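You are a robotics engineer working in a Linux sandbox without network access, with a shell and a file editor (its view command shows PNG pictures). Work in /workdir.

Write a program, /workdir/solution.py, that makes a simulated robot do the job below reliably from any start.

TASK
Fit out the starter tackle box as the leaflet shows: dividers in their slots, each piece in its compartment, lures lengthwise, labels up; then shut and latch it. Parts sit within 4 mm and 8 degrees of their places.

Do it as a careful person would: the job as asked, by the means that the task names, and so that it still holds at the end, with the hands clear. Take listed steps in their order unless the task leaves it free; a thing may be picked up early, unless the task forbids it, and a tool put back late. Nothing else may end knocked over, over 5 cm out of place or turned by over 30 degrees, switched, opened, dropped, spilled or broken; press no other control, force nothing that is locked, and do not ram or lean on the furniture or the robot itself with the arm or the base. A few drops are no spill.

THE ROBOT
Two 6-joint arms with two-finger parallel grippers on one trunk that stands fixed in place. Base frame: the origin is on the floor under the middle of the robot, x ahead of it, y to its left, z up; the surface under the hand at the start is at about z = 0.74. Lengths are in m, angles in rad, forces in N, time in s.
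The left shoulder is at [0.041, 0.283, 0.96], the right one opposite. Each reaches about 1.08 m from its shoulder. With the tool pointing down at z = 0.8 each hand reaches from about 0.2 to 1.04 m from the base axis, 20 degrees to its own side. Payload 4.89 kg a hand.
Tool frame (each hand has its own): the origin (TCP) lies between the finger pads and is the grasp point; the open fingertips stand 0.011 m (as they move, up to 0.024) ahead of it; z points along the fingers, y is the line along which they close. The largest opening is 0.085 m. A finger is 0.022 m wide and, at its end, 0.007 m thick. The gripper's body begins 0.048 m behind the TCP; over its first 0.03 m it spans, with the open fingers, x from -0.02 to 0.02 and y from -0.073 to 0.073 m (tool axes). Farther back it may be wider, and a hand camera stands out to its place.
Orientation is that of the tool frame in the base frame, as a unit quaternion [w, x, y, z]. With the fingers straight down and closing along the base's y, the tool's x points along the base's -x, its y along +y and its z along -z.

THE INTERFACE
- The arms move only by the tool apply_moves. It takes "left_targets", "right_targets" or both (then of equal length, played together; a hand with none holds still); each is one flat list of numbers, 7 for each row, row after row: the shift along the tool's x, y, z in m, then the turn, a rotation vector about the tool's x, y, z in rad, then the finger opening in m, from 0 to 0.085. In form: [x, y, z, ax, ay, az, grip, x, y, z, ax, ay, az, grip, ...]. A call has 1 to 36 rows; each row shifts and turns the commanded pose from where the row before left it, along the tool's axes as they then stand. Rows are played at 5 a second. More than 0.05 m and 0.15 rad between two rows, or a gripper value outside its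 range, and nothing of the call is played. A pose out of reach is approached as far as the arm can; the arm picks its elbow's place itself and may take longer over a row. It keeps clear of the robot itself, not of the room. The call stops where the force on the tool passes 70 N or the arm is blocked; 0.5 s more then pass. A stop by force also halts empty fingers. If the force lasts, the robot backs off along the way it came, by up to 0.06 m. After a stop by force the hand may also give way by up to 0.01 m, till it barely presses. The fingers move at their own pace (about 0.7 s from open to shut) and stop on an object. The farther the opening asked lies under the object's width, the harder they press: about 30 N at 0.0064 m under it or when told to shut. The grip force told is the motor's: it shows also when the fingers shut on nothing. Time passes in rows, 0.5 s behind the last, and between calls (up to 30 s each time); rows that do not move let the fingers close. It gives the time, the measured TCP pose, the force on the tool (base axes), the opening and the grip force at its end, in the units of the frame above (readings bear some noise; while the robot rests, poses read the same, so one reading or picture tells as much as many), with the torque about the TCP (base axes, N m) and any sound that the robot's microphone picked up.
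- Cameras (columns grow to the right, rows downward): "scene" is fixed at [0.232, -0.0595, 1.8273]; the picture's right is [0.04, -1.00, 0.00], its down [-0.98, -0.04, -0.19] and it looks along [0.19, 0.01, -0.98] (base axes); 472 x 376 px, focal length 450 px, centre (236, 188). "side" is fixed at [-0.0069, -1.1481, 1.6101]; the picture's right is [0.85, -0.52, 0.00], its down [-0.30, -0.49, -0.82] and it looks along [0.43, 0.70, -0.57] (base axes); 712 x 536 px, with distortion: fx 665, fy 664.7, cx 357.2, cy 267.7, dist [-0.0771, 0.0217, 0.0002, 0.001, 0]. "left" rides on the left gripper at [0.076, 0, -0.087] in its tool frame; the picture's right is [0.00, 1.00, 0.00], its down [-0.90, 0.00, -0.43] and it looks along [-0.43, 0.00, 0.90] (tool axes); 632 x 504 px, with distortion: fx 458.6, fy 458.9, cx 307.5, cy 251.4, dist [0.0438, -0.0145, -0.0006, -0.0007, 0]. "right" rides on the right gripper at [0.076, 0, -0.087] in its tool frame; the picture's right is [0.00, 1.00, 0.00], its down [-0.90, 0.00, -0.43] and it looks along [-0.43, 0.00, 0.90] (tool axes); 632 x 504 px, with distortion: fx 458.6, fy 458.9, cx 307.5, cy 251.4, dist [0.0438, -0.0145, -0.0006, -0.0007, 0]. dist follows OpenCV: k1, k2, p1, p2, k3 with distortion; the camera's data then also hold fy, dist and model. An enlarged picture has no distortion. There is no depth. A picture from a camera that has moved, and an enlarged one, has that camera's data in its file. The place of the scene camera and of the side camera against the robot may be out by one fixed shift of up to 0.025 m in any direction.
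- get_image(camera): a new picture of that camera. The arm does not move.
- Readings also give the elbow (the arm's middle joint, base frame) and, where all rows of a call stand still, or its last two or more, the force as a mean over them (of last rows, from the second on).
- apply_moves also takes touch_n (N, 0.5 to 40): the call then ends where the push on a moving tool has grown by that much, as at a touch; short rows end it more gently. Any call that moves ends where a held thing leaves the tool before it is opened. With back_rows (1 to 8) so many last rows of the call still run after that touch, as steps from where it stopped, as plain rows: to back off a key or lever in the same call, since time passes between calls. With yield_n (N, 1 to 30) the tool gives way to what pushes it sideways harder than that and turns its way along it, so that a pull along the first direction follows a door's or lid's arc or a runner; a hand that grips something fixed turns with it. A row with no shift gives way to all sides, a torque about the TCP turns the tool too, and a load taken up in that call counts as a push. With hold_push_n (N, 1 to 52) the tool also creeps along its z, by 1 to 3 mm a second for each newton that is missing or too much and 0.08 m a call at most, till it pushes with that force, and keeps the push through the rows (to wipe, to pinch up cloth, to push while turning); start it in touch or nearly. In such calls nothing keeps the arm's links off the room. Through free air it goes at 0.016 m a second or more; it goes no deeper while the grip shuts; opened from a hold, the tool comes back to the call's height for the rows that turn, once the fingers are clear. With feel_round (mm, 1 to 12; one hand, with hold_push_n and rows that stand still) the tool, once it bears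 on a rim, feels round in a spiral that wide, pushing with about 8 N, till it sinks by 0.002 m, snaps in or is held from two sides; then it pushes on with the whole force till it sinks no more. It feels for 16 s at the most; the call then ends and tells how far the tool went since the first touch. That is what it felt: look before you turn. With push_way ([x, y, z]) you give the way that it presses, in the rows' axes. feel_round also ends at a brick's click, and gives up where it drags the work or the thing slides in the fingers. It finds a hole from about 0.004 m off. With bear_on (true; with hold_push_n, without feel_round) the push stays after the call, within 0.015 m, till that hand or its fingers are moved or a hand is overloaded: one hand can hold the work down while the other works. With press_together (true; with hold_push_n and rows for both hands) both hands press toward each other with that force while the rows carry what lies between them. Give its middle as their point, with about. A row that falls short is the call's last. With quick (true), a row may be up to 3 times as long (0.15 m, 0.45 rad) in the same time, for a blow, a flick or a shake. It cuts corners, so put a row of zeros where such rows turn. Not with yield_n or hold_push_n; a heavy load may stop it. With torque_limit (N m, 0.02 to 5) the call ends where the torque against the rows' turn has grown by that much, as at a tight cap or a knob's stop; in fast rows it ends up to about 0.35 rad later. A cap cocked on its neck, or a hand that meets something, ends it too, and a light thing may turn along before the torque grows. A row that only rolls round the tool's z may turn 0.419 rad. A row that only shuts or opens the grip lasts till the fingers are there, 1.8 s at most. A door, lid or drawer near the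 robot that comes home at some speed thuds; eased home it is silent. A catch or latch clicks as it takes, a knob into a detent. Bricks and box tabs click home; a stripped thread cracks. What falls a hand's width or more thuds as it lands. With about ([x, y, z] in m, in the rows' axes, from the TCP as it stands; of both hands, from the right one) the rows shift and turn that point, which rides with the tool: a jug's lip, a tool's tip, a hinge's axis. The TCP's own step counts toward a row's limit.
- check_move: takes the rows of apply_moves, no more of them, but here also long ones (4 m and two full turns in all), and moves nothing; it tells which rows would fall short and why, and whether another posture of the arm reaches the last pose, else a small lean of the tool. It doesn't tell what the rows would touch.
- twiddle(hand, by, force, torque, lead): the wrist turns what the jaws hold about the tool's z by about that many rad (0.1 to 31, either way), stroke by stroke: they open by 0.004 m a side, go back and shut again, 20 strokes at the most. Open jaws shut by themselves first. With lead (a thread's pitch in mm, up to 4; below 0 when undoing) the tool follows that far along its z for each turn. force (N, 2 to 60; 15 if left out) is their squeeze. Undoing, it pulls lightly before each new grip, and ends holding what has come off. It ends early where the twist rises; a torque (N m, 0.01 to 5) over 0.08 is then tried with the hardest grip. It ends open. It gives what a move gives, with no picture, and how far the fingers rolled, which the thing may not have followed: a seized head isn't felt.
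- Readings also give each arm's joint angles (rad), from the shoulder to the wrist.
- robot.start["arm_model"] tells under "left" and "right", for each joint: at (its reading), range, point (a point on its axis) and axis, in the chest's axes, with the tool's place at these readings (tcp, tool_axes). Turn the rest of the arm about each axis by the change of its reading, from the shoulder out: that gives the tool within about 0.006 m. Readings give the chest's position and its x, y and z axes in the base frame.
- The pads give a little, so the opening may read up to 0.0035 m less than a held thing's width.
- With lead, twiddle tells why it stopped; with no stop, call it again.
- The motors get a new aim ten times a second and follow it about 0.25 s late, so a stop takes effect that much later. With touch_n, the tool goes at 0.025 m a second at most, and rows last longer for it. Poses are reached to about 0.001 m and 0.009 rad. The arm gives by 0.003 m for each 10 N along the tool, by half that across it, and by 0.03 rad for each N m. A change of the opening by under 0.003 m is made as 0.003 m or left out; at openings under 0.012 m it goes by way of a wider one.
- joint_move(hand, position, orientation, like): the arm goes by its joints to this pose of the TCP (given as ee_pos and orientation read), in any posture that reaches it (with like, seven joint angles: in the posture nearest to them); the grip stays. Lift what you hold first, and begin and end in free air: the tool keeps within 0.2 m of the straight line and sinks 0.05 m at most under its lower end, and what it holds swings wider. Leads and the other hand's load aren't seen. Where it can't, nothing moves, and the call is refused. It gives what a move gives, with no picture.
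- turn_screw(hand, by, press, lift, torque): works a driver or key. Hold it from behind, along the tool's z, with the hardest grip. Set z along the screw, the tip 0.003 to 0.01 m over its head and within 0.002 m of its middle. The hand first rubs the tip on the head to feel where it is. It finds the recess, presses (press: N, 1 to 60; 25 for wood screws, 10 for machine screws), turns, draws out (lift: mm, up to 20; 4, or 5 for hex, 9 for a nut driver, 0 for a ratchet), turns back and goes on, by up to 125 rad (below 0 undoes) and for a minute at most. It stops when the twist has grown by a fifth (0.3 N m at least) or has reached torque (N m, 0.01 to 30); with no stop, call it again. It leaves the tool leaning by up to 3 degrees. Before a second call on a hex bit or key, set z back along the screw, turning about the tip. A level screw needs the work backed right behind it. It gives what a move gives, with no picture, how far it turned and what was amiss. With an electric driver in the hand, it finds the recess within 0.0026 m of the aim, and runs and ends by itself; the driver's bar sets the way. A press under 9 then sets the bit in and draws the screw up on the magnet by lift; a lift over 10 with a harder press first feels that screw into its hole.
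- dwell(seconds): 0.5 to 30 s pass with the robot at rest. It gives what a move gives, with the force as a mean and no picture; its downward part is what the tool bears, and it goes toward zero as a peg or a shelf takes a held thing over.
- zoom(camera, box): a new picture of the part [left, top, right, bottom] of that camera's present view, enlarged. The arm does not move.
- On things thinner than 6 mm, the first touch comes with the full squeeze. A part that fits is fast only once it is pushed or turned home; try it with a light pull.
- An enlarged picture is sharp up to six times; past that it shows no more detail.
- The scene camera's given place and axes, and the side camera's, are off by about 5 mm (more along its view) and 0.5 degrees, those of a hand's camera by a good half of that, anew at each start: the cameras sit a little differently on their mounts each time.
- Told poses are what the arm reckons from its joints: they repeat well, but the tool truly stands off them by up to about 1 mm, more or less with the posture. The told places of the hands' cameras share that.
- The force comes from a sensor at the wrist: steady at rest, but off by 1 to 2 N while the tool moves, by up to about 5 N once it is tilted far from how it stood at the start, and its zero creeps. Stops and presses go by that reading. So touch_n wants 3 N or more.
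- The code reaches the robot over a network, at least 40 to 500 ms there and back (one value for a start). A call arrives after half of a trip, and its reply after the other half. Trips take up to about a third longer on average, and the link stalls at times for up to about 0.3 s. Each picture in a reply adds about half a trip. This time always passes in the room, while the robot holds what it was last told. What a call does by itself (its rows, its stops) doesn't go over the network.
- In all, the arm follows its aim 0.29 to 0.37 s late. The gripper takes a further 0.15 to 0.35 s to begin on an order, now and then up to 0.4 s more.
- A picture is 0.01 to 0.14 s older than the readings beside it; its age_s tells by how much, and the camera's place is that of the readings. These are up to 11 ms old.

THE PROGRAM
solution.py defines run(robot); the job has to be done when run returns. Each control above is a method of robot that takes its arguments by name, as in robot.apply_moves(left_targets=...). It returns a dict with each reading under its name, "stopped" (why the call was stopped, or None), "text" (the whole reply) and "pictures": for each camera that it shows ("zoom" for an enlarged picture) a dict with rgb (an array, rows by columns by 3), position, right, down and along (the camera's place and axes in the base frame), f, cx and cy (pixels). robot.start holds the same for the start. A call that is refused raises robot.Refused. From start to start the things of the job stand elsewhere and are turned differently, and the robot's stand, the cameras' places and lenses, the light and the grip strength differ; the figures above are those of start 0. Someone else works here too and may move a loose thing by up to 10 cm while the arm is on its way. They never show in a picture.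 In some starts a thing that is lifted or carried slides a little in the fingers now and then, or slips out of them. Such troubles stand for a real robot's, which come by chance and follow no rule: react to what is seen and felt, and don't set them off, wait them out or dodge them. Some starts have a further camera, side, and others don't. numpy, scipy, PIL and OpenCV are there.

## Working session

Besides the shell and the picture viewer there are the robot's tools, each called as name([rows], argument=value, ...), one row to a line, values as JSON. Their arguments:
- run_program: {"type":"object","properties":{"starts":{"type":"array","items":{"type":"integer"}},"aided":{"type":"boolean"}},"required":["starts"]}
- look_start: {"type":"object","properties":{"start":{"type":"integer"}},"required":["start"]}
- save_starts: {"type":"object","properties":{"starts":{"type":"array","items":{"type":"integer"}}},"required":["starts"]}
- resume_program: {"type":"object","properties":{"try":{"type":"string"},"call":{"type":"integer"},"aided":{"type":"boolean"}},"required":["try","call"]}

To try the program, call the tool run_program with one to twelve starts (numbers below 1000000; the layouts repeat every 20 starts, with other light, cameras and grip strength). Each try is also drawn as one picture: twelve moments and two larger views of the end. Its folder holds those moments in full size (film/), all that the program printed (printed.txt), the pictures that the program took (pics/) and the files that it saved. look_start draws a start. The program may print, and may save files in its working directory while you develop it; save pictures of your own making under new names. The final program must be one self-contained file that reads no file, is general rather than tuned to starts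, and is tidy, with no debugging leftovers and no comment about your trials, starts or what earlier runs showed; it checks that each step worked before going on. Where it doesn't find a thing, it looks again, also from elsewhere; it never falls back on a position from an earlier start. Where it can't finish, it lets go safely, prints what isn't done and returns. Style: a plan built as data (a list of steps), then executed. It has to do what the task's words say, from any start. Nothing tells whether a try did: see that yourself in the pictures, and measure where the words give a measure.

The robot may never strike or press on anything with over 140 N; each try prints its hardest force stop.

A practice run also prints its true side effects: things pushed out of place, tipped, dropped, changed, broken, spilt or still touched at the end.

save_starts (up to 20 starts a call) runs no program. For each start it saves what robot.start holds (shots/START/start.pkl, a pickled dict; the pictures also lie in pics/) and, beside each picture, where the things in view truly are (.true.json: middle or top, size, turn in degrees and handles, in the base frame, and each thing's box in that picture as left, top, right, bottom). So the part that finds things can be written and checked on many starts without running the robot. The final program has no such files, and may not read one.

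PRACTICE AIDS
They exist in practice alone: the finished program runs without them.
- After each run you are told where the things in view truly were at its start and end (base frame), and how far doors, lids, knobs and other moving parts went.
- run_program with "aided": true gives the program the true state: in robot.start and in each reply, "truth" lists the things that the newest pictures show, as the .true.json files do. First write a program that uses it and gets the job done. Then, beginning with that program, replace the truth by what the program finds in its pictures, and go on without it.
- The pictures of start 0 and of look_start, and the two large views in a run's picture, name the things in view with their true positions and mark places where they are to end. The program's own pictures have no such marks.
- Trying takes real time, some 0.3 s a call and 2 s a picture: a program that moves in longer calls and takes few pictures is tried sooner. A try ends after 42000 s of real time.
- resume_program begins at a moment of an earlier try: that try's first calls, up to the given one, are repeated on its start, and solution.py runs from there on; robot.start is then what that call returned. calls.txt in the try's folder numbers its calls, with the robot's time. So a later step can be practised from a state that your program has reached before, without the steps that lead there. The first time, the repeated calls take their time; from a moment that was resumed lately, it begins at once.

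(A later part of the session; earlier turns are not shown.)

View /tmp/end.png

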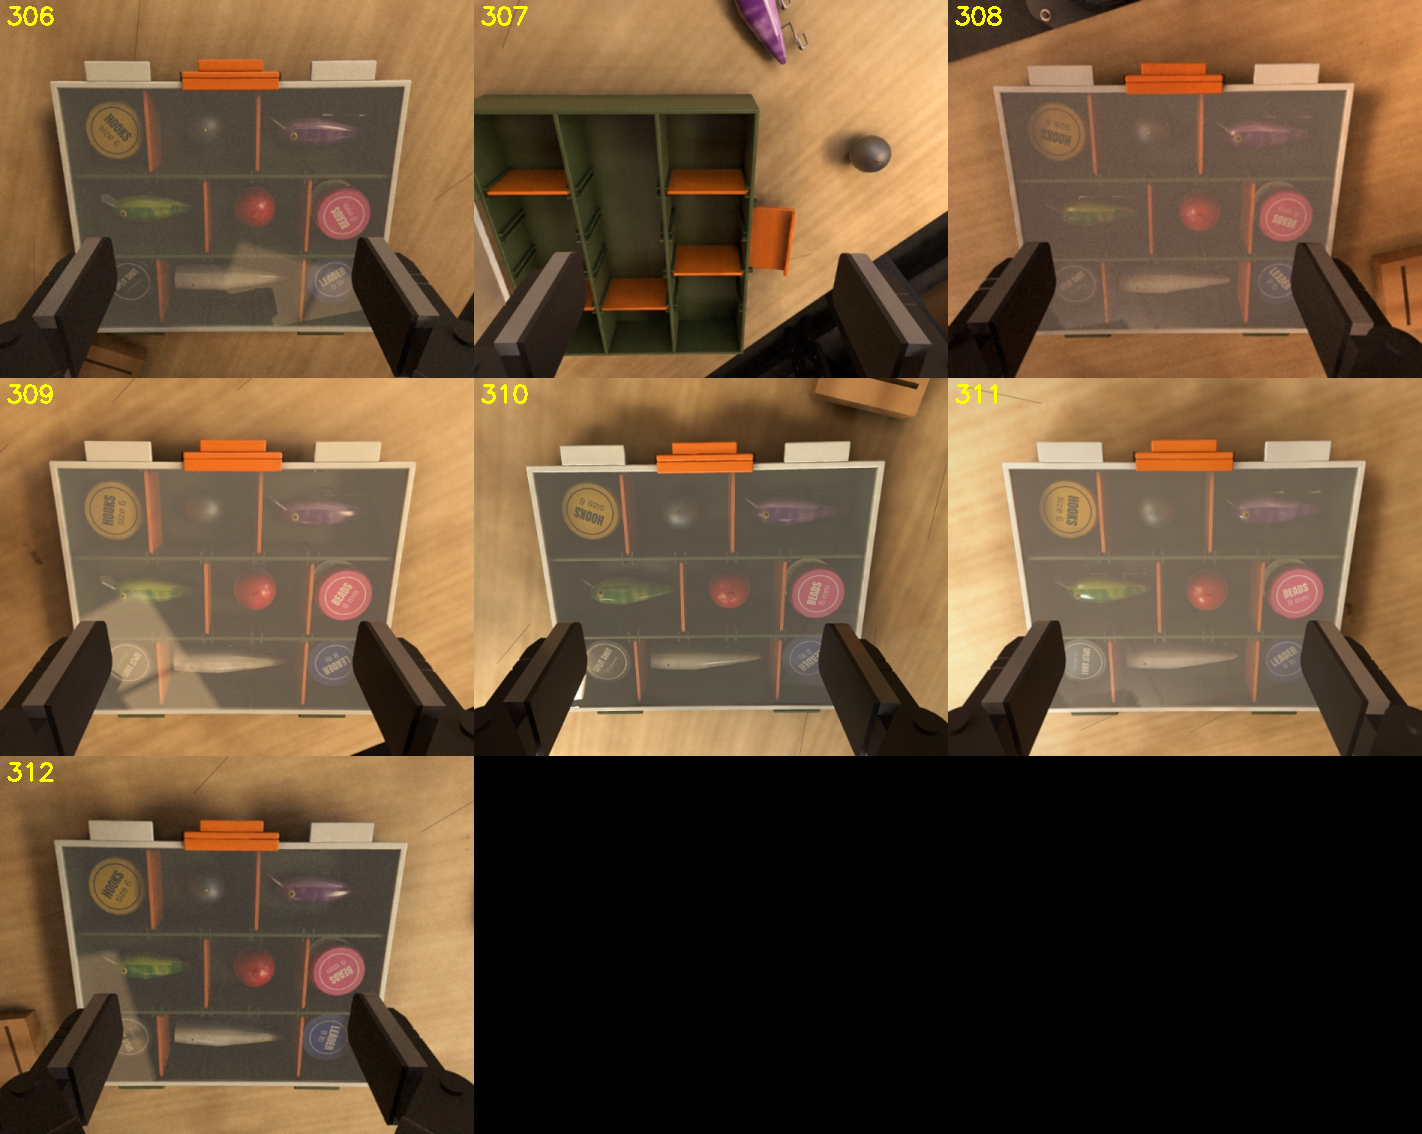

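run_program(starts=[307,313,314,315,316,317,318,319])

```text
start 307: the program ran to its end; ended at 995 s after 497 calls; force stops 0; side effects: none; picture: runs/043_start307/film.png
truly, at the start (base frame, m): starter tackle box middle [0.582, -0.009, 0.76], turned -49.0 degrees; divider middle [0.796, 0.288, 0.762], turned -86.0 degrees; divider middle [0.799, 0.254, 0.762], turned -86.0 degrees; divider middle [0.802, 0.22, 0.762], turned -86.0 degrees; divider middle [0.804, 0.186, 0.762], turned -86.0 degrees; divider middle [0.807, 0.152, 0.762], turned -86.0 degrees; divider middle [0.809, 0.118, 0.762], turned -86.0 degrees; leader spool middle [0.461, 0.283, 0.749], turned -138.0 degrees; popper middle [0.521, -0.383, 0.749], turned 36.0 degrees; split shot tin middle [0.691, 0.317, 0.75], turned -82.0 degrees; bead jar middle [0.607, 0.274, 0.754], turned 137.0 degrees; bobber middle [0.577, -0.301, 0.756], turned -27.0 degrees; crankbait middle [0.79, -0.18, 0.748], turned 3.0 degrees; crankbait middle [0.615, -0.204, 0.748], turned -17.0 degrees; cannonball sinker middle [0.49, -0.191, 0.753], turned 29.0 degrees; hook tin middle [0.521, 0.436, 0.75], turned -152.0 degrees
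truly, at the end (base frame, m): starter tackle box middle [0.576, -0.019, 0.76], turned -48.0 degrees; divider middle [0.585, 0.062, 0.761], turned -48.0 degrees; divider middle [0.659, -0.019, 0.761], turned -48.0 degrees; divider middle [0.539, 0.021, 0.761], turned -48.0 degrees; divider middle [0.588, -0.032, 0.761], turned -48.0 degrees; divider middle [0.518, -0.047, 0.761], turned -48.0 degrees; divider middle [0.567, -0.101, 0.761], turned -48.0 degrees; leader spool middle [0.567, 0.083, 0.753], turned -97.0 degrees; popper middle [0.622, 0.022, 0.753], turned -49.0 degrees; split shot tin middle [0.675, -0.04, 0.754], turned -35.0 degrees; bead jar middle [0.521, 0.042, 0.758], turned 149.0 degrees; bobber middle [0.565, -0.007, 0.76], turned 15.0 degrees; crankbait middle [0.619, -0.066, 0.752], turned -48.0 degrees; crankbait middle [0.487, -0.011, 0.752], turned -49.0 degrees; cannonball sinker middle [0.543, -0.075, 0.757], turned 72.0 degrees; hook tin middle [0.586, -0.12, 0.754], turned -130.0 degrees
The box is fitted out, shut and latched.

start 313: the program ran to its end; ended at 987 s after 483 calls; force stops 0; side effects: none; picture: runs/043_start313/film.png
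truly, at the start (base frame, m): starter tackle box middle [0.711, -0.04, 0.76], turned -49.0 degrees; divider middle [0.677, 0.311, 0.762], turned -109.0 degrees; divider middle [0.665, 0.278, 0.762], turned -109.0 degrees; divider middle [0.654, 0.246, 0.762], turned -109.0 degrees; divider middle [0.643, 0.214, 0.762], turned -109.0 degrees; divider middle [0.632, 0.182, 0.762], turned -109.0 degrees; divider middle [0.621, 0.15, 0.762], turned -109.0 degrees; leader spool middle [0.408, 0.057, 0.749], turned 34.0 degrees; popper middle [0.566, -0.457, 0.749], turned 168.0 degrees; split shot tin middle [0.526, 0.405, 0.75], turned -119.0 degrees; bead jar middle [0.696, 0.427, 0.754], turned -69.0 degrees; bobber middle [0.53, -0.235, 0.756], turned 18.0 degrees; crankbait middle [0.715, -0.447, 0.748], turned 166.0 degrees; crankbait middle [0.542, -0.373, 0.748], turned -131.0 degrees; cannonball sinker middle [0.758, -0.219, 0.753], turned -101.0 degrees; hook tin middle [0.505, 0.312, 0.75], turned -2.0 degrees
truly, at the end (base frame, m): starter tackle box middle [0.707, -0.043, 0.76], turned -50.0 degrees; divider middle [0.719, 0.039, 0.761], turned -50.0 degrees; divider middle [0.79, -0.045, 0.761], turned -50.0 degrees; divider middle [0.672, -0.001, 0.761], turned -50.0 degrees; divider middle [0.719, -0.056, 0.761], turned -50.0 degrees; divider middle [0.649, -0.068, 0.761], turned -50.0 degrees; divider middle [0.695, -0.124, 0.761], turned -50.0 degrees; leader spool middle [0.7, 0.059, 0.753], turned 74.0 degrees; popper middle [0.753, -0.004, 0.753], turned -52.0 degrees; split shot tin middle [0.806, -0.067, 0.754], turned -115.0 degrees; bead jar middle [0.654, 0.019, 0.758], turned -59.0 degrees; bobber middle [0.695, -0.028, 0.76], turned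 58.0 degrees; crankbait middle [0.748, -0.094, 0.752], turned -50.0 degrees; crankbait middle [0.618, -0.032, 0.752], turned -50.0 degrees; cannonball sinker middle [0.671, -0.096, 0.757], turned -179.0 degrees; hook tin middle [0.713, -0.145, 0.754], turned 19.0 degrees
The box is fitted out, shut and latched.

start 314: the program ran to its end; ended at 1785 s after 702 calls; force stops 0; side effects: none; picture: runs/043_start314/film.png
truly, at the start (base frame, m): starter tackle box middle [0.554, -0.03, 0.76], turned -13.0 degrees; divider middle [0.611, 0.336, 0.762], turned -75.0 degrees; divider middle [0.62, 0.304, 0.762], turned -75.0 degrees; divider middle [0.629, 0.271, 0.762], turned -75.0 degrees; divider middle [0.638, 0.238, 0.762], turned -75.0 degrees; divider middle [0.646, 0.205, 0.762], turned -75.0 degrees; divider middle [0.655, 0.172, 0.762], turned -75.0 degrees; leader spool middle [0.44, 0.144, 0.749], turned 33.0 degrees; popper middle [0.485, -0.296, 0.749], turned 61.0 degrees; split shot tin middle [0.537, 0.477, 0.75], turned 57.0 degrees; bead jar middle [0.428, 0.351, 0.754], turned 40.0 degrees; bobber middle [0.555, -0.31, 0.756], turned -76.0 degrees; crankbait middle [0.749, -0.253, 0.748], turned -81.0 degrees; crankbait middle [0.457, -0.444, 0.748], turned -141.0 degrees; cannonball sinker middle [0.398, -0.208, 0.753], turned -40.0 degrees; hook tin middle [0.513, 0.292, 0.75], turned 41.0 degrees
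truly, at the end (base frame, m): starter tackle box middle [0.554, -0.04, 0.76], turned -12.0 degrees; divider middle [0.513, 0.031, 0.761], turned -12.0 degrees; divider middle [0.62, 0.008, 0.761], turned -12.0 degrees; divider middle [0.5, -0.029, 0.761], turned -12.0 degrees; divider middle [0.571, -0.044, 0.761], turned -12.0 degrees; divider middle [0.524, -0.096, 0.761], turned -12.0 degrees; divider middle [0.596, -0.111, 0.761], turned -12.0 degrees; leader spool middle [0.486, 0.037, 0.753], turned -41.0 degrees; popper middle [0.568, 0.019, 0.753], turned -13.0 degrees; split shot tin middle [0.65, 0.004, 0.754], turned 22.0 degrees; bead jar middle [0.473, -0.023, 0.758], turned 26.0 degrees; bobber middle [0.535, -0.036, 0.76], turned 6.0 degrees; crankbait middle [0.617, -0.053, 0.752], turned -12.0 degrees; crankbait middle [0.478, -0.084, 0.752], turned -11.0 degrees; cannonball sinker middle [0.558, -0.103, 0.757], turned 41.0 degrees; hook tin middle [0.623, -0.118, 0.754], turned 35.0 degrees
stow split shot tin: the left hand did not get there: stopped in row 21 (left hand): the held thing left the tool; the commanded pose is now the measured one
stow split shot tin: the split shot tin has slipped out
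stow split shot tin: the split shot tin had to be drawn clear
make room round the split shot tin: there is none to gain
stow split shot tin: the fingers missed the split shot tin
make room round the split shot tin: there is none to gain
stow split shot tin: the fingers missed the split shot tin
make room round the split shot tin: there is none to gain
stow split shot tin: the fingers missed the split shot tin
make room round the split shot tin: there is none to gain
stow split shot tin: the fingers missed the split shot tin
make room round the split shot tin: there is none to gain
stow split shot tin: the fingers missed the split shot tin
make room round the split shot tin: there is none to gain
stow split shot tin: the fingers missed the split shot tin
make room round the split shot tin: there is none to gain
stow split shot tin: the fingers missed the split shot tin
make room round the split shot tin: there is none to gain
stow split shot tin: the fingers missed the split shot tin
make room round the split shot tin: there is none to gain
stow split shot tin: the fingers missed the split shot tin
make room round the split shot tin: there is none to gain
stow split shot tin: the fingers missed the split shot tin
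stow split shot tin: the split shot tin had to be drawn clear
make room round the split shot tin: there is none to gain
stow split shot tin: the fingers missed the split shot tin
make room round the split shot tin: there is none to gain
stow split shot tin: the fingers missed the split shot tin
make room round the split shot tin: there is none to gain
stow split shot tin: the fingers missed the split shot tin
make room round the split shot tin: there is none to gain
stow split shot tin: the fingers missed the split shot tin
Not done: stow split shot tin, stow sinker, stow bobber, stow purple crankbait, stow green crankbait, stow popper, stow hook tin, stow bead jar, stow leader spool, shut lid, latch

start 315: the program ran to its end; ended at 1284 s after 631 calls; force stops 0; side effects: none; picture: runs/043_start315/film.png
truly, at the start (base frame, m): starter tackle box middle [0.741, -0.045, 0.76], turned 2.0 degrees; divider middle [0.65, 0.272, 0.762], turned -87.0 degrees; divider middle [0.652, 0.238, 0.762], turned -87.0 degrees; divider middle [0.653, 0.204, 0.762], turned -87.0 degrees; divider middle [0.655, 0.17, 0.762], turned -87.0 degrees; divider middle [0.657, 0.136, 0.762], turned -87.0 degrees; divider middle [0.658, 0.102, 0.762], turned -87.0 degrees; leader spool middle [0.48, 0.226, 0.749], turned -76.0 degrees; popper middle [0.594, -0.483, 0.749], turned 120.0 degrees; split shot tin middle [0.911, 0.077, 0.75], turned 31.0 degrees; bead jar middle [0.458, 0.313, 0.754], turned -103.0 degrees; bobber middle [0.649, -0.232, 0.756], turned -49.0 degrees; crankbait middle [0.572, -0.14, 0.748], turned -125.0 degrees; crankbait middle [0.47, -0.288, 0.748], turned -62.0 degrees; cannonball sinker middle [0.49, -0.217, 0.753],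 turned 14.0 degrees; hook tin middle [0.804, 0.208, 0.75], turned -113.0 degrees
truly, at the end (base frame, m): starter tackle box middle [0.748, -0.054, 0.76], turned 3.0 degrees; divider middle [0.689, 0.003, 0.761], turned 3.0 degrees; divider middle [0.799, 0.01, 0.761], turned -177.0 degrees; divider middle [0.693, -0.057, 0.761], turned -176.0 degrees; divider middle [0.766, -0.053, 0.761], turned -176.0 degrees; divider middle [0.733, -0.116, 0.761], turned -176.0 degrees; divider middle [0.806, -0.112, 0.761], turned 4.0 degrees; leader spool middle [0.661, 0.001, 0.753], turned 8.0 degrees; popper middle [0.743, 0.006, 0.753], turned 3.0 degrees; split shot tin middle [0.826, 0.011, 0.754], turned -78.0 degrees; bead jar middle [0.664, -0.06, 0.758], turned -102.0 degrees; bobber middle [0.728, -0.055, 0.76], turned -106.0 degrees; crankbait middle [0.811, -0.052, 0.752], turned 3.0 degrees; crankbait middle [0.688, -0.119, 0.752], turned 4.0 degrees; cannonball sinker middle [0.769, -0.115, 0.757], turned -74.0 degrees; hook tin middle [0.835, -0.11, 0.754], turned -20.0 degrees
stow divider 4: the divider 4 has not come along
stow bead jar: the bead jar is no longer where it was
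The box is fitted out, shut and latched.

start 316: the program ran to its end; ended at 1015 s after 477 calls; force stops 0; side effects: none; picture: runs/043_start316/film.png
truly, at the start (base frame, m): starter tackle box middle [0.557, -0.078, 0.76], turned 35.0 degrees; divider middle [0.581, 0.28, 0.762], turned -88.0 degrees; divider middle [0.582, 0.246, 0.762], turned -88.0 degrees; divider middle [0.583, 0.212, 0.762], turned -88.0 degrees; divider middle [0.584, 0.178, 0.762], turned -88.0 degrees; divider middle [0.585, 0.144, 0.762], turned -88.0 degrees; divider middle [0.586, 0.11, 0.762], turned -88.0 degrees; leader spool middle [0.411, 0.185, 0.749], turned -48.0 degrees; popper middle [0.663, -0.388, 0.749], turned 103.0 degrees; split shot tin middle [0.424, 0.277, 0.75], turned 1.0 degrees; bead jar middle [0.348, 0.351, 0.754], turned 150.0 degrees; bobber middle [0.439, -0.287, 0.756], turned 16.0 degrees; crankbait middle [0.355, -0.224, 0.748], turned -133.0 degrees; crankbait middle [0.479, -0.385, 0.748], turned -65.0 degrees; cannonball sinker middle [0.33, -0.155, 0.753], turned -154.0 degrees; hook tin middle [0.73, 0.235, 0.75], turned 39.0 degrees
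truly, at the end (base frame, m): starter tackle box middle [0.559, -0.083, 0.76], turned 35.0 degrees; divider middle [0.479, -0.064, 0.761], turned -146.0 degrees; divider middle [0.57, -0.001, 0.761], turned -145.0 degrees; divider middle [0.514, -0.114, 0.761], turned -145.0 degrees; divider middle [0.574, -0.072, 0.761], turned -145.0 degrees; divider middle [0.579, -0.143, 0.761], turned -145.0 degrees; divider middle [0.639, -0.102, 0.761], turned -145.0 degrees; leader spool middle [0.456, -0.078, 0.753], turned 158.0 degrees; popper middle [0.524, -0.032, 0.753], turned 35.0 degrees; split shot tin middle [0.593, 0.015, 0.754], turned -59.0 degrees; bead jar middle [0.491, -0.129, 0.758], turned 150.0 degrees; bobber middle [0.544, -0.092, 0.76], turned -40.0 degrees; crankbait middle [0.613, -0.045, 0.752], turned 34.0 degrees; crankbait middle [0.541, -0.169, 0.752], turned 34.0 degrees; cannonball sinker middle [0.608, -0.121, 0.757], turned 151.0 degrees; hook tin middle [0.663, -0.085, 0.754], turned 37.0 degrees
The box is fitted out, shut and latched.

start 317: the program ran to its end; ended at 1139 s after 549 calls; force stops 0; side effects: none; picture: runs/043_start317/film.png
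truly, at the start (base frame, m): starter tackle box middle [0.539, 0.009, 0.76], turned 147.0 degrees; divider middle [0.578, 0.352, 0.762], turned -89.0 degrees; divider middle [0.578, 0.318, 0.762], turned -89.0 degrees; divider middle [0.579, 0.284, 0.762], turned -89.0 degrees; divider middle [0.579, 0.25, 0.762], turned -89.0 degrees; divider middle [0.579, 0.216, 0.762], turned -89.0 degrees; divider middle [0.58, 0.182, 0.762], turned -89.0 degrees; leader spool middle [0.438, 0.235, 0.749], turned 162.0 degrees; popper middle [0.709, -0.339, 0.749], turned 110.0 degrees; split shot tin middle [0.672, 0.316, 0.75], turned 0.0 degrees; bead jar middle [0.664, 0.449, 0.754], turned -25.0 degrees; bobber middle [0.439, -0.228, 0.756], turned 162.0 degrees; crankbait middle [0.508, -0.245, 0.748], turned -118.0 degrees; crankbait middle [0.369, -0.388, 0.748], turned 152.0 degrees; cannonball sinker middle [0.539, -0.352, 0.753], turned -143.0 degrees; hook tin middle [0.341, 0.108, 0.75], turned -31.0 degrees
truly, at the end (base frame, m): starter tackle box middle [0.534, 0.001, 0.76], turned 147.0 degrees; divider middle [0.547, -0.081, 0.761], turned -33.0 degrees; divider middle [0.455, -0.02, 0.761], turned -33.0 degrees; divider middle [0.58, -0.03, 0.761], turned -33.0 degrees; divider middle [0.519, 0.011, 0.761], turned -33.0 degrees; divider middle [0.582, 0.042, 0.761], turned -33.0 degrees; divider middle [0.521, 0.082, 0.761], turned -33.0 degrees; leader spool middle [0.57, -0.095, 0.753], turned 53.0 degrees; popper middle [0.5, -0.05, 0.753], turned 147.0 degrees; split shot tin middle [0.431, -0.004, 0.754], turned 58.0 degrees; bead jar middle [0.603, -0.045, 0.758], turned -29.0 degrees; bobber middle [0.55, -0.008, 0.76], turned -140.0 degrees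; crankbait middle [0.482, 0.034, 0.752], turned 144.0 degrees; crankbait middle [0.619, 0.018, 0.752], turned 147.0 degrees; cannonball sinker middle [0.552, 0.061, 0.757], turned -117.0 degrees; hook tin middle [0.498, 0.097, 0.754], turned -38.0 degrees
The box is fitted out, shut and latched.

start 318: the program ran to its end; ended at 859 s after 494 calls; force stops 1, the hardest at 70 N; side effects: none; picture: runs/043_start318/film.png
truly, at the start (base frame, m): starter tackle box middle [0.554, -0.143, 0.76], turned -114.0 degrees; divider middle [0.553, 0.25, 0.762], turned -70.0 degrees; divider middle [0.565, 0.218, 0.762], turned -70.0 degrees; divider middle [0.576, 0.186, 0.762], turned -70.0 degrees; divider middle [0.588, 0.154, 0.762], turned -70.0 degrees; divider middle [0.599, 0.122, 0.762], turned -70.0 degrees; divider middle [0.61, 0.09, 0.762], turned -70.0 degrees; leader spool middle [0.41, 0.11, 0.749], turned -96.0 degrees; popper middle [0.562, -0.379, 0.749], turned 133.0 degrees; split shot tin middle [0.754, 0.023, 0.75], turned 97.0 degrees; bead jar middle [0.739, 0.199, 0.754], turned -71.0 degrees; bobber middle [0.516, -0.457, 0.756], turned -66.0 degrees; crankbait middle [0.562, -0.574, 0.748], turned -29.0 degrees; crankbait middle [0.44, -0.363, 0.748], turned -178.0 degrees; cannonball sinker middle [0.423, -0.496, 0.753], turned 124.0 degrees; hook tin middle [0.455, 0.251, 0.75], turned -18.0 degrees
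truly, at the end (base frame, m): starter tackle box middle [0.551, -0.144, 0.76], turned -114.0 degrees; divider middle [0.63, -0.119, 0.761], turned -114.0 degrees; divider middle [0.584, -0.219, 0.761], turned -114.0 degrees; divider middle [0.574, -0.094, 0.761], turned -115.0 degrees; divider middle [0.544, -0.16, 0.761], turned -115.0 degrees; divider middle [0.503, -0.102, 0.761], turned -114.0 degrees; divider middle [0.473, -0.169, 0.761], turned -114.0 degrees; leader spool middle [0.642, -0.095, 0.753], turned -126.0 degrees; popper middle [0.605, -0.169, 0.753], turned -115.0 degrees; split shot tin middle [0.573, -0.244, 0.754], turned 78.0 degrees; bead jar middle [0.584, -0.069, 0.758], turned -68.0 degrees; bobber middle [0.56, -0.127, 0.76], turned -61.0 degrees; crankbait middle [0.525, -0.203, 0.752], turned -115.0 degrees; crankbait middle [0.523, -0.06, 0.752], turned -115.0 degrees; cannonball sinker middle [0.487, -0.136, 0.757], turned 99.0 degrees; hook tin middle [0.461, -0.194, 0.754], turned -8.0 degrees
The box is fitted out, shut and latched.

start 319: the program ran to its end; ended at 1146 s after 530 calls; force stops 0; side effects: none; picture: runs/043_start319/film.png
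truly, at the start (base frame, m): starter tackle box middle [0.677, -0.099, 0.76], turned -21.0 degrees; divider middle [0.658, 0.24, 0.762], turned -86.0 degrees; divider middle [0.66, 0.206, 0.762], turned -86.0 degrees; divider middle [0.663, 0.172, 0.762], turned -86.0 degrees; divider middle [0.665, 0.139, 0.762], turned -86.0 degrees; divider middle [0.668, 0.105, 0.762], turned -86.0 degrees; divider middle [0.671, 0.071, 0.762], turned -86.0 degrees; leader spool middle [0.469, -0.036, 0.749], turned -151.0 degrees; popper middle [0.431, -0.199, 0.749], turned 76.0 degrees; split shot tin middle [0.458, 0.154, 0.75], turned -27.0 degrees; bead jar middle [0.516, 0.292, 0.754], turned -58.0 degrees; bobber middle [0.677, -0.483, 0.756], turned -50.0 degrees; crankbait middle [0.462, -0.1, 0.748], turned -8.0 degrees; crankbait middle [0.544, -0.418, 0.748], turned 167.0 degrees; cannonball sinker middle [0.619, -0.366, 0.753], turned 8.0 degrees; hook tin middle [0.812, 0.271, 0.75], turned 164.0 degrees
truly, at the end (base frame, m): starter tackle box middle [0.673, -0.117, 0.76], turned -21.0 degrees; divider middle [0.643, -0.04, 0.761], turned -21.0 degrees; divider middle [0.746, -0.08, 0.761], turned -21.0 degrees; divider middle [0.622, -0.097, 0.761], turned -21.0 degrees; divider middle [0.69, -0.123, 0.761], turned -21.0 degrees; divider middle [0.634, -0.167, 0.761], turned -22.0 degrees; divider middle [0.702, -0.194, 0.761], turned -21.0 degrees; leader spool middle [0.618, -0.031, 0.753], turned -147.0 degrees; popper middle [0.694, -0.06, 0.753], turned -22.0 degrees; split shot tin middle [0.771, -0.091, 0.754], turned 38.0 degrees; bead jar middle [0.596, -0.087, 0.758], turned -49.0 degrees; bobber middle [0.655, -0.111, 0.76], turned 19.0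 degrees; crankbait middle [0.733, -0.139, 0.752], turned -22.0 degrees; crankbait middle [0.592, -0.151, 0.752], turned -22.0 degrees; cannonball sinker middle [0.666, -0.181, 0.757], turned 71.0 degrees; hook tin middle [0.728, -0.204, 0.754], turned -87.0 degrees
stow bead jar: the bead jar is no longer where it was
The box is fitted out, shut and latched.
```

```bash
cd /workdir && python3 dev/judge.py <<'EOF'
307 576 -19 760 -48;585 62 761 -48;659 -19 761 -48;539 21 761 -48;588 -32 761 -48;518 -47 761 -48;567 -101 761 -48;567 83 753 -97;622 22 753 -49;675 -40 754 -35;521 42 758 149;565 -7 760 15;619 -66 752 -48;487 -11 752 -49;543 -75 757 72;586 -120 754 -130
313 707 -43 760 -50;719 39 761 -50;790 -45 761 -50;672 -1 761 -50;719 -56 761 -50;649 -68 761 -50;695 -124 761 -50;700 59 753 74;753 -4 753 -52;806 -67 754 -115;654 19 758 -59;695 -28 760 58;748 -94 752 -50;618 -32 752 -50;671 -96 757 -179;713 -145 754 19
315 748 -54 760 3;689 3 761 3;799 10 761 -177;693 -57 761 -176;766 -53 761 -176;733 -116 761 -176;806 -112 761 4;661 1 753 8;743 6 753 3;826 11 754 -78;664 -60 758 -102;728 -55 760 -106;811 -52 752 3;688 -119 752 4;769 -115 757 -74;835 -110 754 -20
316 559 -83 760 35;479 -64 761 -146;570 -1 761 -145;514 -114 761 -145;574 -72 761 -145;579 -143 761 -145;639 -102 761 -145;456 -78 753 158;524 -32 753 35;593 15 754 -59;491 -129 758 150;544 -92 760 -40;613 -45 752 34;541 -169 752 34;608 -121 757 151;663 -85 754 37
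317 534 1 760 147;547 -81 761 -33;455 -20 761 -33;580 -30 761 -33;519 11 761 -33;582 42 761 -33;521 82 761 -33;570 -95 753 53;500 -50 753 147;431 -4 754 58;603 -45 758 -29;550 -8 760 -140;482 34 752 144;619 18 752 147;552 61 757 -117;498 97 754 -38
318 551 -144 760 -114;630 -119 761 -114;584 -219 761 -114;574 -94 761 -115;544 -160 761 -115;503 -102 761 -114;473 -169 761 -114;642 -95 753 -126;605 -169 753 -115;573 -244 754 78;584 -69 758 -68;560 -127 760 -61;525 -203 752 -115;523 -60 752 -115;487 -136 757 99;461 -194 754 -8
319 673 -117 760 -21;643 -40 761 -21;746 -80 761 -21;622 -97 761 -21;690 -123 761 -21;634 -167 761 -22;702 -194 761 -21;618 -31 753 -147;694 -60 753 -22;771 -91 754 38;596 -87 758 -49;655 -111 760 19;733 -139 752 -22;592 -151 752 -22;666 -181 757 71;728 -204 754 -87
EOF
cat > dev/mont.py <<'EOF'
# mont.py DIR n1 n2 ... : the program's pictures, centre crops
import sys,glob,cv2,numpy as np
T=[]
for n in sys.argv[2:]:
    f=glob.glob('%s/pics/%03d_*.png'%(sys.argv[1],int(n)))[0]; im=cv2.resize(cv2.imread(f)[90:410,130:490],(330,293)); cv2.putText(im,n,(4,20),0,.6,(0,255,255),2); T.append(im)
while len(T)%4: T.append(T[0]*0)
cv2.imwrite('/tmp/m.png',np.vstack([np.hstack(T[i:i+4]) for i in range(0,len(T),4)]))
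EOF
ls runs/043_start314/pics/*.png | sed 's/.*\///; s/.png//; s/_left/l/; s/_right/r/' | sort -n | awk '$1+0>225' | tr '\n' ' '; cat src/28_fallen.py; sed -n 20,64p src/35_poses.py
```

```text
307 dividers max 1.1 mm 0 deg z {761} | pieces bobber 2.0 split  1.7 sinker 1.6 | lures 1 deg dz 0
313 dividers max 1.3 mm 0 deg z {761} | pieces green  1.7 bead j 1.3 purple 1.3 | lures 2 deg dz 0
315 dividers max 1.0 mm 1 deg z {761} | pieces green  2.2 bead j 1.9 bobber 1.8 | lures 1 deg dz 0
316 dividers max 0.9 mm 1 deg z {761} | pieces sinker 1.9 leader 1.8 hook t 1.8 | lures 1 deg dz 0
317 dividers max 1.1 mm 0 deg z {761} | pieces green  2.9 purple 2.4 bobber 1.2 | lures 3 deg dz 0
318 dividers max 0.9 mm 1 deg z {761} | pieces leader 1.8 popper 1.6 bobber 1.5 | lures 1 deg dz 0
319 dividers max 1.0 mm 1 deg z {761} | pieces sinker 2.1 split  1.6 green  1.2 | lures 1 deg dz 0
233l 240l 248l 252r 254r 261r 268r 278r 288r 291l 293l 302l 304l 306l 308l 310l 320l 322l 324l 327l 329l 337l 339l 341l 343l 345l 353l 355l 357l 359l 361l 369l 371l 373l 375l 377l 386r 388r 390r 392r 394r 403l 405l 407l 409l 411l 421l 423l 430l 437l 447l 449l 451l 458l 460l 468l 478l 487l 490r 492r 500r 502r 511r 513r 515r 517r 524r 531r 533r 535r 537r 545r 552r 554r 563r 565r 574r 577r 579r 581r 588r 595r 597r 599r 601r 608r 616r 618r 620r 622r 624r 626r 628r 636r 638r 640r 642r 644r 652l 655l 657l 659l 661l 668l 670l 672l 675l 677l 684l 686l 688l 690l 692l 702l 704l 706l 708l 710l 717l 719l 721l 724l 726l 733l 735l 737l 739l 741l 749l 751l 753l 755l 757l # ---------------------------------------------------------------- finding a piece that has fallen

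RADIAL = np.c_[circle(1, 28), np.zeros(28)]
# How much a piece's colours count beside its edges, and the least rating by which it is
# found; plain colours are the most easily mistaken.
COLOUR_WEIGHT = 0.4
LEAST_FALLEN = {"pink": 0.33, "blue": 0.52, "green": 0.52, "purple": 0.52, "red": 0.52,
                "yellow": 0.6, "dark": 0.6, "white": 0.72}


def edges_of(picture, part, frame):
    """Points on the edges that a piece shows to a picture, and the directions across them."""
    if not part.rims:
        return silhouette(picture, frame.world(surface(part)))
    radial = np.tile(RADIAL, (len(part.rims), 1))
    radii, heights = np.repeat([rim[:2] for rim in part.rims], len(RADIAL), axis=0).T
    points = radial * radii[:, None] + heights[:, None] * UP
    sight = frame.local(picture.position) - points
    shown = ((sight * radial).sum(1) > 0) | (heights == part.height * (sight[0, 2] > 0))
    across = np.cross(np.cross(UP, radial), sight)[shown] @ frame.axes.T
    return frame.world(points[shown]), across / np.linalg.norm(across, axis=1, keepdims=True)


def skin_of(picture, part, frame):
    """The patches of a piece that a picture sees: colours, points, and each point's share."""
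    if not part.rims:
        centre, (outline, _) = centre_of(part, frame), silhouette(picture, frame.world(surface(part)), 20)
        return [(part.colours, np.concatenate([centre + (outline - centre) * k for k in (0.4, 0.75)]),
                 np.full(40, 1 / 40))]
    patches = [(part.rims[0][2], 0.018 * RADIAL, -UP, 0.01),
               (part.rims[-1][2], 0.018 * RADIAL + part.height * UP, UP, 0.01)]
    patches += [(colour, radius * RADIAL + (low + high) / 2 * UP, RADIAL, high - low)
                for (radius, low, colour), (_, high, _) in zip(part.rims, part.rims[1:])]
    sight = frame.local(picture.position) - part.height / 2 * UP
    areas = np.array([np.maximum(normal @ sight, np.zeros(len(RADIAL))) * size for *_, normal, size in patches])
    return [((colour,), frame.world(points[area > 0]), area[area > 0] / areas.sum())
            for (colour, points, *_), area in zip(patches, areas) if area.any()]


def rate_skin(picture, part, frame, changes):
    """For each change of the pose, from 0 to 1: do the piece's colours show?"""
    rating = 0
    for colours, points, shares in skin_of(picture, part, frame):
        tones, free = picture.tones(displaced(points, centre_of(part, frame), changes))
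        rating = rating + (likeness(tones, *colours) * free) @ shares
    return rating


def rate_edges(picture, part, frame, changes, reach):
    """For each change of the pose: do the piece's edges show, and its colours between them?"""
    centre, (points, across) = centre_of(part, frame), edges_of(picture, part, frame)
    along = np.cross(across, points - picture.position)
    along /= np.linalg.norm(along, axis=1, keepdims=True)
    logs, free = picture.sample(displaced(points + reach * np.array([across, -across, along, -along]), centre, changes))
    steps = np.linalg.norm(logs[:, ::2] - logs[:, 1::2], axis=-1)
    rating = seen_mean((steps[:, 0] - steps[:, 1]) / (steps.sum(1) + 0.3), free.all(1), 0.75)
    return rating + COLOUR_WEIGHT * rate_skin(picture, part, frame, changes)


class Ballot:
    """Lets a picture vote for the centres at which a piece may lie."""

    def __init__(self, picture, part, centres):
        self.picture, self.part = picture, part
        self.pixels = (picture.project(centres) / 2).astype(np.float32)
        slopes = cv2.Sobel(picture.logs, -1, 1, 0) + 1j * cv2.Sobel(picture.logs, -1, 0, 1)
        edges = (slopes ** 2).sum(-1) / ((abs(slopes) ** 2).sum(-1) + 0.5)
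        layers = {"straight": edges.real, "slanting": edges.imag}
        for colours in [rim[2:] for rim in part.rims] or [part.colours]:
            layers[colours] = 0.7 * COLOUR_WEIGHT * likeness(tones_of(*picture.tint_of(picture.logs)), *colours)
        self.layers = {key: cv2.pyrDown(cv2.GaussianBlur(np.float32(layer * picture.free), (0, 0), 1.5))
                       for key, layer in layers.items()}

    def votes(self, frame):
        """How well each centre suits the piece if it is turned as in `frame`."""
        project, votes = self.picture.project, 0
        edges, across = edges_of(self.picture, self.part, frame)
        ways = (project(edges + 1e-4 * across) - project(edges)) @ [1, 1j]
        ways = (ways / abs(ways)) ** 2 / len(ways)
        for key, points, weights in [("straight", edges, ways.real), ("slanting", edges, ways.imag),
                                     *skin_of(self.picture, self.part, frame)]:
            cells = np.round((project(points) - project(centre_of(self.part, frame))) / 2).astype(int)
            reach = abs(cells).max()
            kernel = np.zeros((2 * reach + 1,) * 2)
            np.add.at(kernel, tuple((cells + reach).T[::-1]), weights)
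            votes = votes + cv2.filter2D(self.layers[key], -1, kernel, borderType=cv2.BORDER_CONSTANT)
        return cv2.remap(votes, self.pixels, None, cv2.INTER_LINEAR)


def attitude(yaw, tilt):
    """Axes whose x is raised by `tilt` and whose y stays level."""
    return spin(yaw) @ turn([0, -tilt, 0])


def attitudes(part):
    """A coarse choice of the ways in which a piece may be turned."""
    if part.kind == "lure":
        return [attitude(yaw, tilt) for yaw in np.arange(24) * np.pi / 12 for tilt in (-0.8, -0.4, 0, 0.4, 0.8)]
    return [attitude(yaw, tilt) for tilt in ALL_ROUND[:7 if part.rims else 1]
            for yaw in np.linspace(0, 2 * np.pi, max(1, round(16 * np.sin(tilt))), endpoint=False)]


def underside(part, axes):
    """How far under its centre a part reaches when it is turned so."""
    return -((surface(part) - part.height / 2 * UP) @ axes[2]).min()


def likely_poses(pictures, part, place, solids):
    """The poses round a place for which the pictures vote most, outside the solid things."""
    floor = Frame(*place.xy, 0)
    centres = np.stack([floor.world(grid(0.08, 0.08, 0.002, z)).reshape(-1, 3) for z in np.arange(0.008, 0.06, 0.003)])
    clear = gap_to_blocks(centres[..., None, :], solids) > part.height / 2 - 0.004
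    ballots, poses = [Ballot(picture, part, centres) for picture in pictures], []
    for axes in attitudes(part):
        votes = sum(ballot.votes(frame_about(part, floor.world(0.025 * UP), axes)) for ballot in ballots)
        votes *= clear & (centres[..., 2] > TABLE + underside(part, axes) - 0.004)
        for _ in range(4 if part.kind == "ball" else 1):
            centre = centres.reshape(-1, 3)[votes.argmax()]
            poses.append((votes.max(), frame_about(part, centre, axes)))
            votes[np.linalg.norm(centres - centre, axis=-1) < 0.01] = 0
    return [frame for _, frame in sorted(poses, key=lambda entry: -entry[0])[:6]]


def label_rating(pictures, part, frame):
    """How well a tin's label shows; middling if it is turned away from all the pictures."""
    facing = [picture for picture in pictures if frame.local(picture.position)[2] > 0.04]
    return fit_part(facing, part, frame, LOOSE / 3, rate_label)[1] if facing else 0.35


def hooks_rating(picture, part, frame, side):
    """How well the shank of the tail hook shows, as a thin line, on one side of a lure."""
    along = np.linspace(-0.032, -0.019, 14) - (part.length - 0.073) / 5
    lines = np.broadcast_arrays(along, side * np.arange(0.0085, 0.0166, 0.0004)[:, None], part.height / 2)
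    logs, free = picture.sample(frame.world(np.stack(lines, -1)))
    logs = logs.mean(1)
    return free.all() * np.sqrt(max(((logs[3:-3] - logs[:-6]) * (logs[3:-3] - logs[6:])).sum(1).max(), 0))


def squared_up(part, frame, ground):
    """The same pose without the turns that make no difference, and lying flat or on edge
    if it nearly does. `ground` tells the level of what is under a place."""
    x, _, z = frame.axes.T
    centre = centre_of(part, frame)
    yaw, tilt = (np.arctan2(-z[1], -z[0]), np.arccos(z[2])) if part.rims else (frame.yaw, np.arcsin(x[2]))
    square = attitude(yaw, np.round(tilt / (np.pi / 2)) * np.pi / 2)
    lowest = TABLE + ground(Frame(*centre[:2], 0)) + underside(part, square)
    if abs(wrap(4 * tilt)) < 1 and centre[2] < lowest + 0.004:
        return frame_about(part, np.r_[centre[:2], lowest], square)
    return frame_about(part, centre, attitude(yaw, tilt))


def is_plausible(pictures, part, frame, solids):
    """A piece shows some of its colours, and is not inside something else."""
    colours = np.mean([rate_skin(picture, part, frame, np.zeros((1, 6))) for picture in pictures])
    return colours > 0.2 and gap_to_blocks(centre_of(part, frame)[None], solids) > part.height / 2 - 0.005


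def fit_fallen(pictures, part, place, solids, ground):
    """A piece near a place, however it lies: the piece with its hooks on the side on which
    they show, and its pose or else None."""
    def fit(start):
        return fit_part(pictures, body, start, [0.005] * 3 + [0.3 * (part.kind != "ball")] * 3, rate_edges)

    body = shaded(part)._replace(axis=0.0)
    fits = [found for found in map(fit, likely_poses(pictures, body, place, solids))
            if is_plausible(pictures, body, found[0], solids)]
    frame, rating = max(fits, key=lambda found: found[1], default=(None, 0))
    if rating < LEAST_FALLEN[part.colours[0]]:
        return part, None
    if part.rims:
        fits = (frame, rating), fit(changed(body, frame, np.r_[0, 0, 0, np.pi * frame.axes[:, 0]]))
        frame, _ = max(fits, key=lambda found: found[1] + 0.5 * label_rating(pictures, body, found[0]))
    frame = squared_up(body, frame, ground)
    if part.kind == "lure":
        side = max((-1, 1), key=lambda side: sum(hooks_rating(picture, body, frame, side) for picture in pictures))
        part = part._replace(axis=-side * abs(part.axis))
    return part, frame_of(frame.world([0, -part.axis, 0]), frame.axes)


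def tip_height(part, lean=0.0):
    """How far over a part's foot the fingertips hold it."""
    height = part.height - part.depth
    return max(height, 0.002 + 0.011 * abs(lean)) if part.kind == "lure" else height


def open_width(part):
    return part.width + {"divider": 0.016, "lure": 0.022, "plate": 0.009}.get(part.kind, 0.016)


def shut_width(part):
    return 0.004 if part.width > 0.012 else 0.0


def release_width(part):
    """Tins drop straightest from fingers that open wide; beside a lure there is no room."""
    return part.width + {"tin": 0.025, "ball": 0.007, "lure": 0.0022}.get(part.kind, 0.012)


def ways_to_hold(part, frame):
    """The shapes by which a part can be picked, each with its frame, the best first. A part
    that has fallen over is picked like an upright one of another shape."""
    def stand_in(kind, axes, remedy, depth=part.depth):
        length, width, height = abs(axes.T @ frame.axes) @ [part.length, part.width, part.height]
        shape = part._replace(kind=kind, length=length, width=width, height=height, depth=depth, remedy=remedy)
        return shape, frame_about(shape, centre_of(part, frame), axes)

    def pinch(along, width):
        shape = part._replace(kind="pinch", width=width, hold=0.0, remedy=SET_ASIDE)
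        return shape, frame_about(shape, frame.world([along, part.axis, part.height / 2]), spin(frame.yaw))

    x, y, z = frame.axes.T
    if part.kind == "lure":
        pinches = [pinch(part.length / 2 - 0.014, 0.021), pinch(0.0, 0.034), pinch(-0.02, 0.034)]
        return [(part, frame)] * frame.upright + pinches
    if part.kind == "divider" and y[2] > 0.5:
        return [stand_in("plate", np.c_[z, x, y], HAND_OVER, 0.005),
                stand_in("plate", np.c_[x, -z, y], SET_ASIDE, 0.005)]
    if part.kind != "tin" or frame.upright:
        return [(part, frame)]
    if abs(z[2]) < 0.7:
        return [stand_in("wheel", np.c_[y, z, x], HAND_OVER, depth) for depth in (0.012, 0.0055)]
    return [stand_in("tin", frame.axes, SET_ASIDE) if z[2] > 0 else stand_in("tin", np.c_[-x, y, -z], HAND_OVER)]
```

```bash
cd /workdir && python3 dev/mont.py runs/043_start314 152 2>/dev/null; ls runs/043_start314/pics/*.png | sed 's/.*\///; s/.png//; s/_left/l/; s/_right/r/' | sort -n | awk '$1+0>150 && $1+0<240' | tr '\n' ' '; python3 dev/mont.py runs/043_start314 248 252 254 261 268 278 288 293 302 304 310 322 702 704 751 757
```

```text
156l 163l 171l 175r 179r 182l 194l 203l 211l 214r 219r 221l 233l 
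```

View /tmp/m.png

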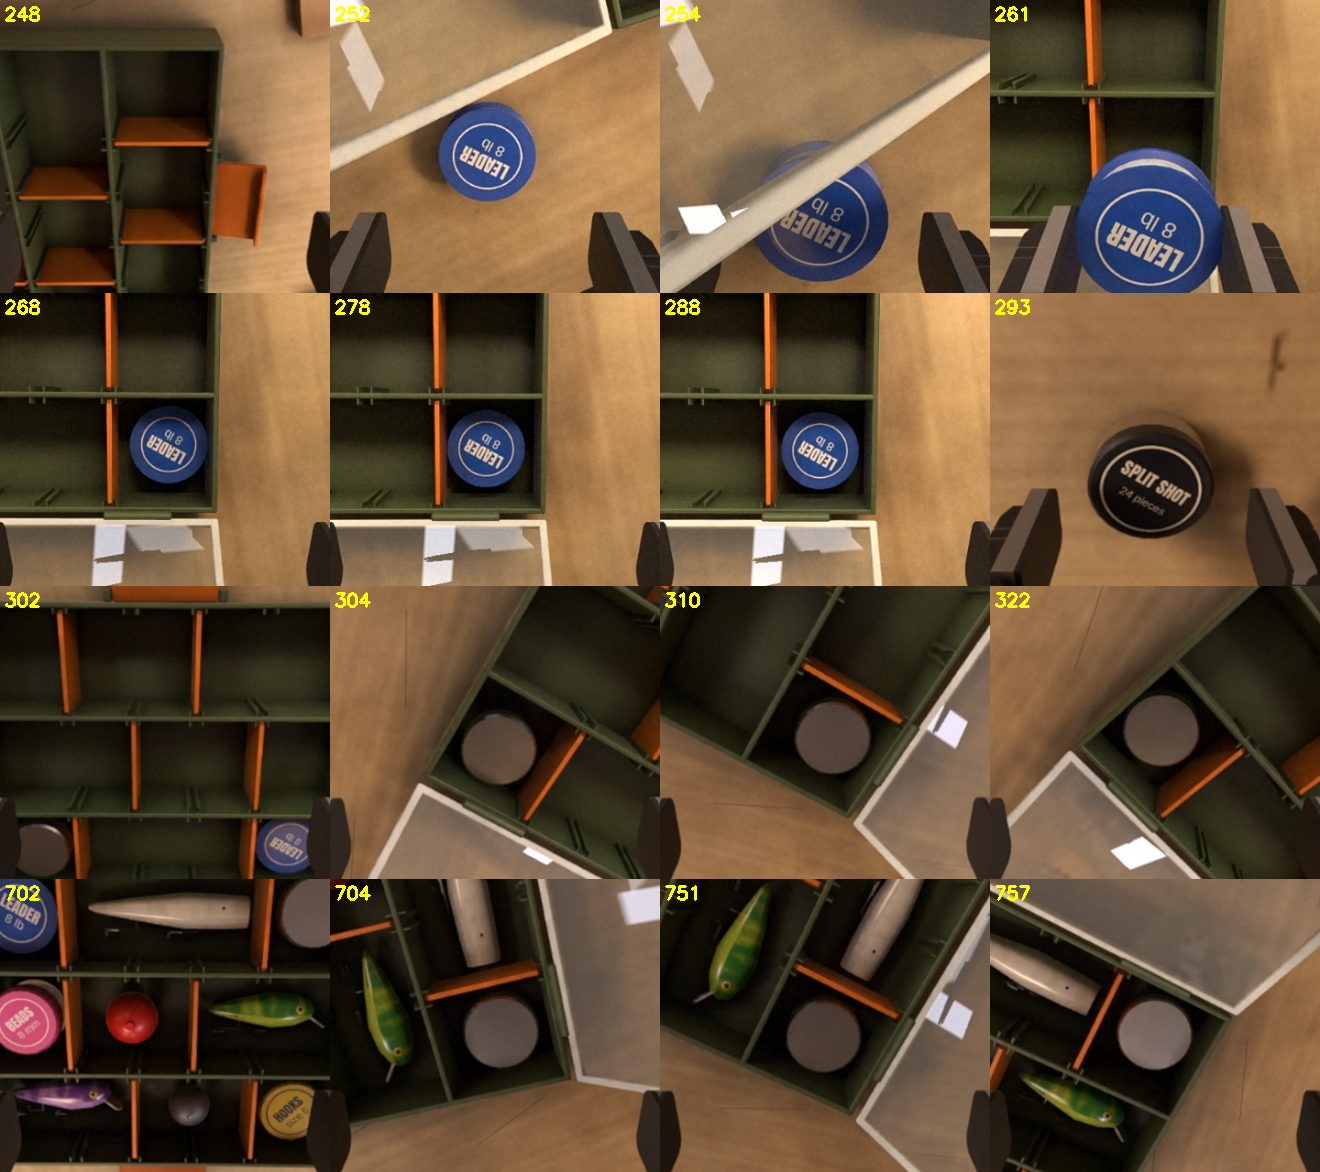

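```bash
cd /workdir && cat dev/mkres.py; grep -n get_image runs/043_start314/calls.txt | awk '$2>440 && $2<700' | awk '{printf "%s(%s) ",$1,$2}' | sed 's/[0-9]*://g'; echo; awk '$1>=255 && $1<=330 {printf "%s %s %s; ",$1,$2,substr($4,1,3)}' runs/043_start314/calls.txt
```

```text
"""mkres.py RUN START STEP-TEXT [extra.py]: writes solution.py that goes on from the step's beginning; prints the call number"""
exec(open('/workdir/dev/common.py').read())
run,s,text=sys.argv[1:4]; d=glob.glob(f'/workdir/runs/{run}_start{s}')[0]; nth=0
if '#' in text: text,nth=text.split('#'); nth=int(nth)
lines=[l for l in open(d+'/events.txt') if ' > ' in l]; k=[i for i,l in enumerate(lines) if l.strip().endswith('> '+text)][nth]; t0=float(lines[k].split()[0])
calls=[(int(l.split()[0]),float(l.split()[1])) for l in open(d+'/calls.txt') if l[0].isdigit()]
call=[c for c,t in calls if t<=t0+.5][-1]; L=load(run,s); room=pickle.load(open(d+'/room.pkl','rb'))
before=[e for e in L if e['time']<=t0+.5]; e=next((x for x in L if x['time']>t0+.5),L[-1]); T0=named(L[0]['truth'])
seen={**e['seen']}
rack=e.get('rack') or (*np.mean([T0[n]['centre'][:2] for n in DIVIDERS],0),np.radians(T0['divider 1']['yaw']))
f=lambda a:np.round(a,6).tolist()
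st=dict(fix={h:f([x for x in L if x['hand']==h][-1]['fix']) for h in HANDS},wood={h:f([x for x in L if x['hand']==h][-1]['wood']) for h in HANDS},table=[f(x) for x in room['table']],leaflet=f(room['leaflet']),box=f(e['box']),rack=f(rack),lid=float(e['lid']),seen={n:[f(x) for x in v] for n,v in seen.items()},first=text,nth=nth)
open('/workdir/solution.py','w').write(tools.src()+open('/workdir/dev/a2.py').read()+f'\nST={st!r}\n'+'''
_init=Job.__init__
def _resumed(self,robot):
    _init(self,robot); self.fix={h:np.array(v) for h,v in ST['fix'].items()}; self.wood={h:np.array(v) for h,v in ST['wood'].items()}
    self.table=(Frame(*ST['table'][0],0),np.array(ST['table'][1])); self.leaflet=Frame(*ST['leaflet']); self.box=Frame(*ST['box']); self.rack=Frame(*ST['rack']); self.lid=ST['lid']
    self.seen={n:frame_of(np.array(o),np.array(a)) for n,(o,a) in ST['seen'].items()}
Job.__init__=_resumed
_k=[k for k,st in enumerate(PLAN) if ST['first'] in map(describe,st)][min(ST['nth'],1)]
PLAN[:]=[PLAN[_k][list(map(describe,PLAN[_k])).index(ST['first']):]]+PLAN[_k+1:]
'''+''.join(open(x).read() for x in sys.argv[4:]))
print(d.split('/')[-1],'call',call)
230(442.1) 239(457.1) 248(472.1) 251(479.4) 253(481.1) 261(495.5) 263(497.8) 265(505.6) 267(509.0) 269(512.4) 278(557.9) 280(562.7) 282(570.5) 284(573.9) 286(577.3) 293(617.5) 295(619.8) 297(623.2) 299(631.0) 301(634.4) 308(672.9) 310(676.6) 312(680.0) 314(687.9) 316(691.2) 
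255 483.3 app; 256 485.3 app; 257 486.8 app; 258 488.2 app; 259 493.8 app; 260 495.4 app; 261 495.5 get; 262 497.8 app; 263 497.8 get; 264 505.5 app; 265 505.6 get; 266 508.9 app; 267 509.0 get; 268 512.3 app; 269 512.4 get; 270 544.2 app; 271 546.0 app; 272 549.4 app; 273 551.0 app; 274 553.6 app; 275 555.1 app; 276 555.9 app; 277 557.8 app; 278 557.9 get; 279 562.6 app; 280 562.7 get; 281 570.4 app; 282 570.5 get; 283 573.8 app; 284 573.9 get; 285 577.2 app; 286 577.3 get; 287 610.6 app; 288 612.1 app; 289 613.0 app; 290 614.2 app; 291 615.8 app; 292 617.5 app; 293 617.5 get; 294 619.8 app; 295 619.8 get; 296 623.1 app; 297 623.2 get; 298 631.0 app; 299 631.0 get; 300 634.4 app; 301 634.4 get; 302 665.9 app; 303 667.3 app; 304 668.2 app; 305 669.5 app; 306 671.2 app; 307 672.9 app; 308 672.9 get; 309 676.5 app; 310 676.6 get; 311 679.9 app; 312 680.0 get; 313 687.8 app; 314 687.9 get; 315 691.2 app; 316 691.2 get; 317 723.5 app; 318 725.0 app; 319 725.8 app; 320 727.1 app; 321 728.7 app; 322 730.4 app; 323 730.5 get; 324 733.5 app; 325 733.6 get; 326 736.9 app; 327 737.0 get; 328 744.8 app; 329 744.8 get; 330 748.1 app; 
```

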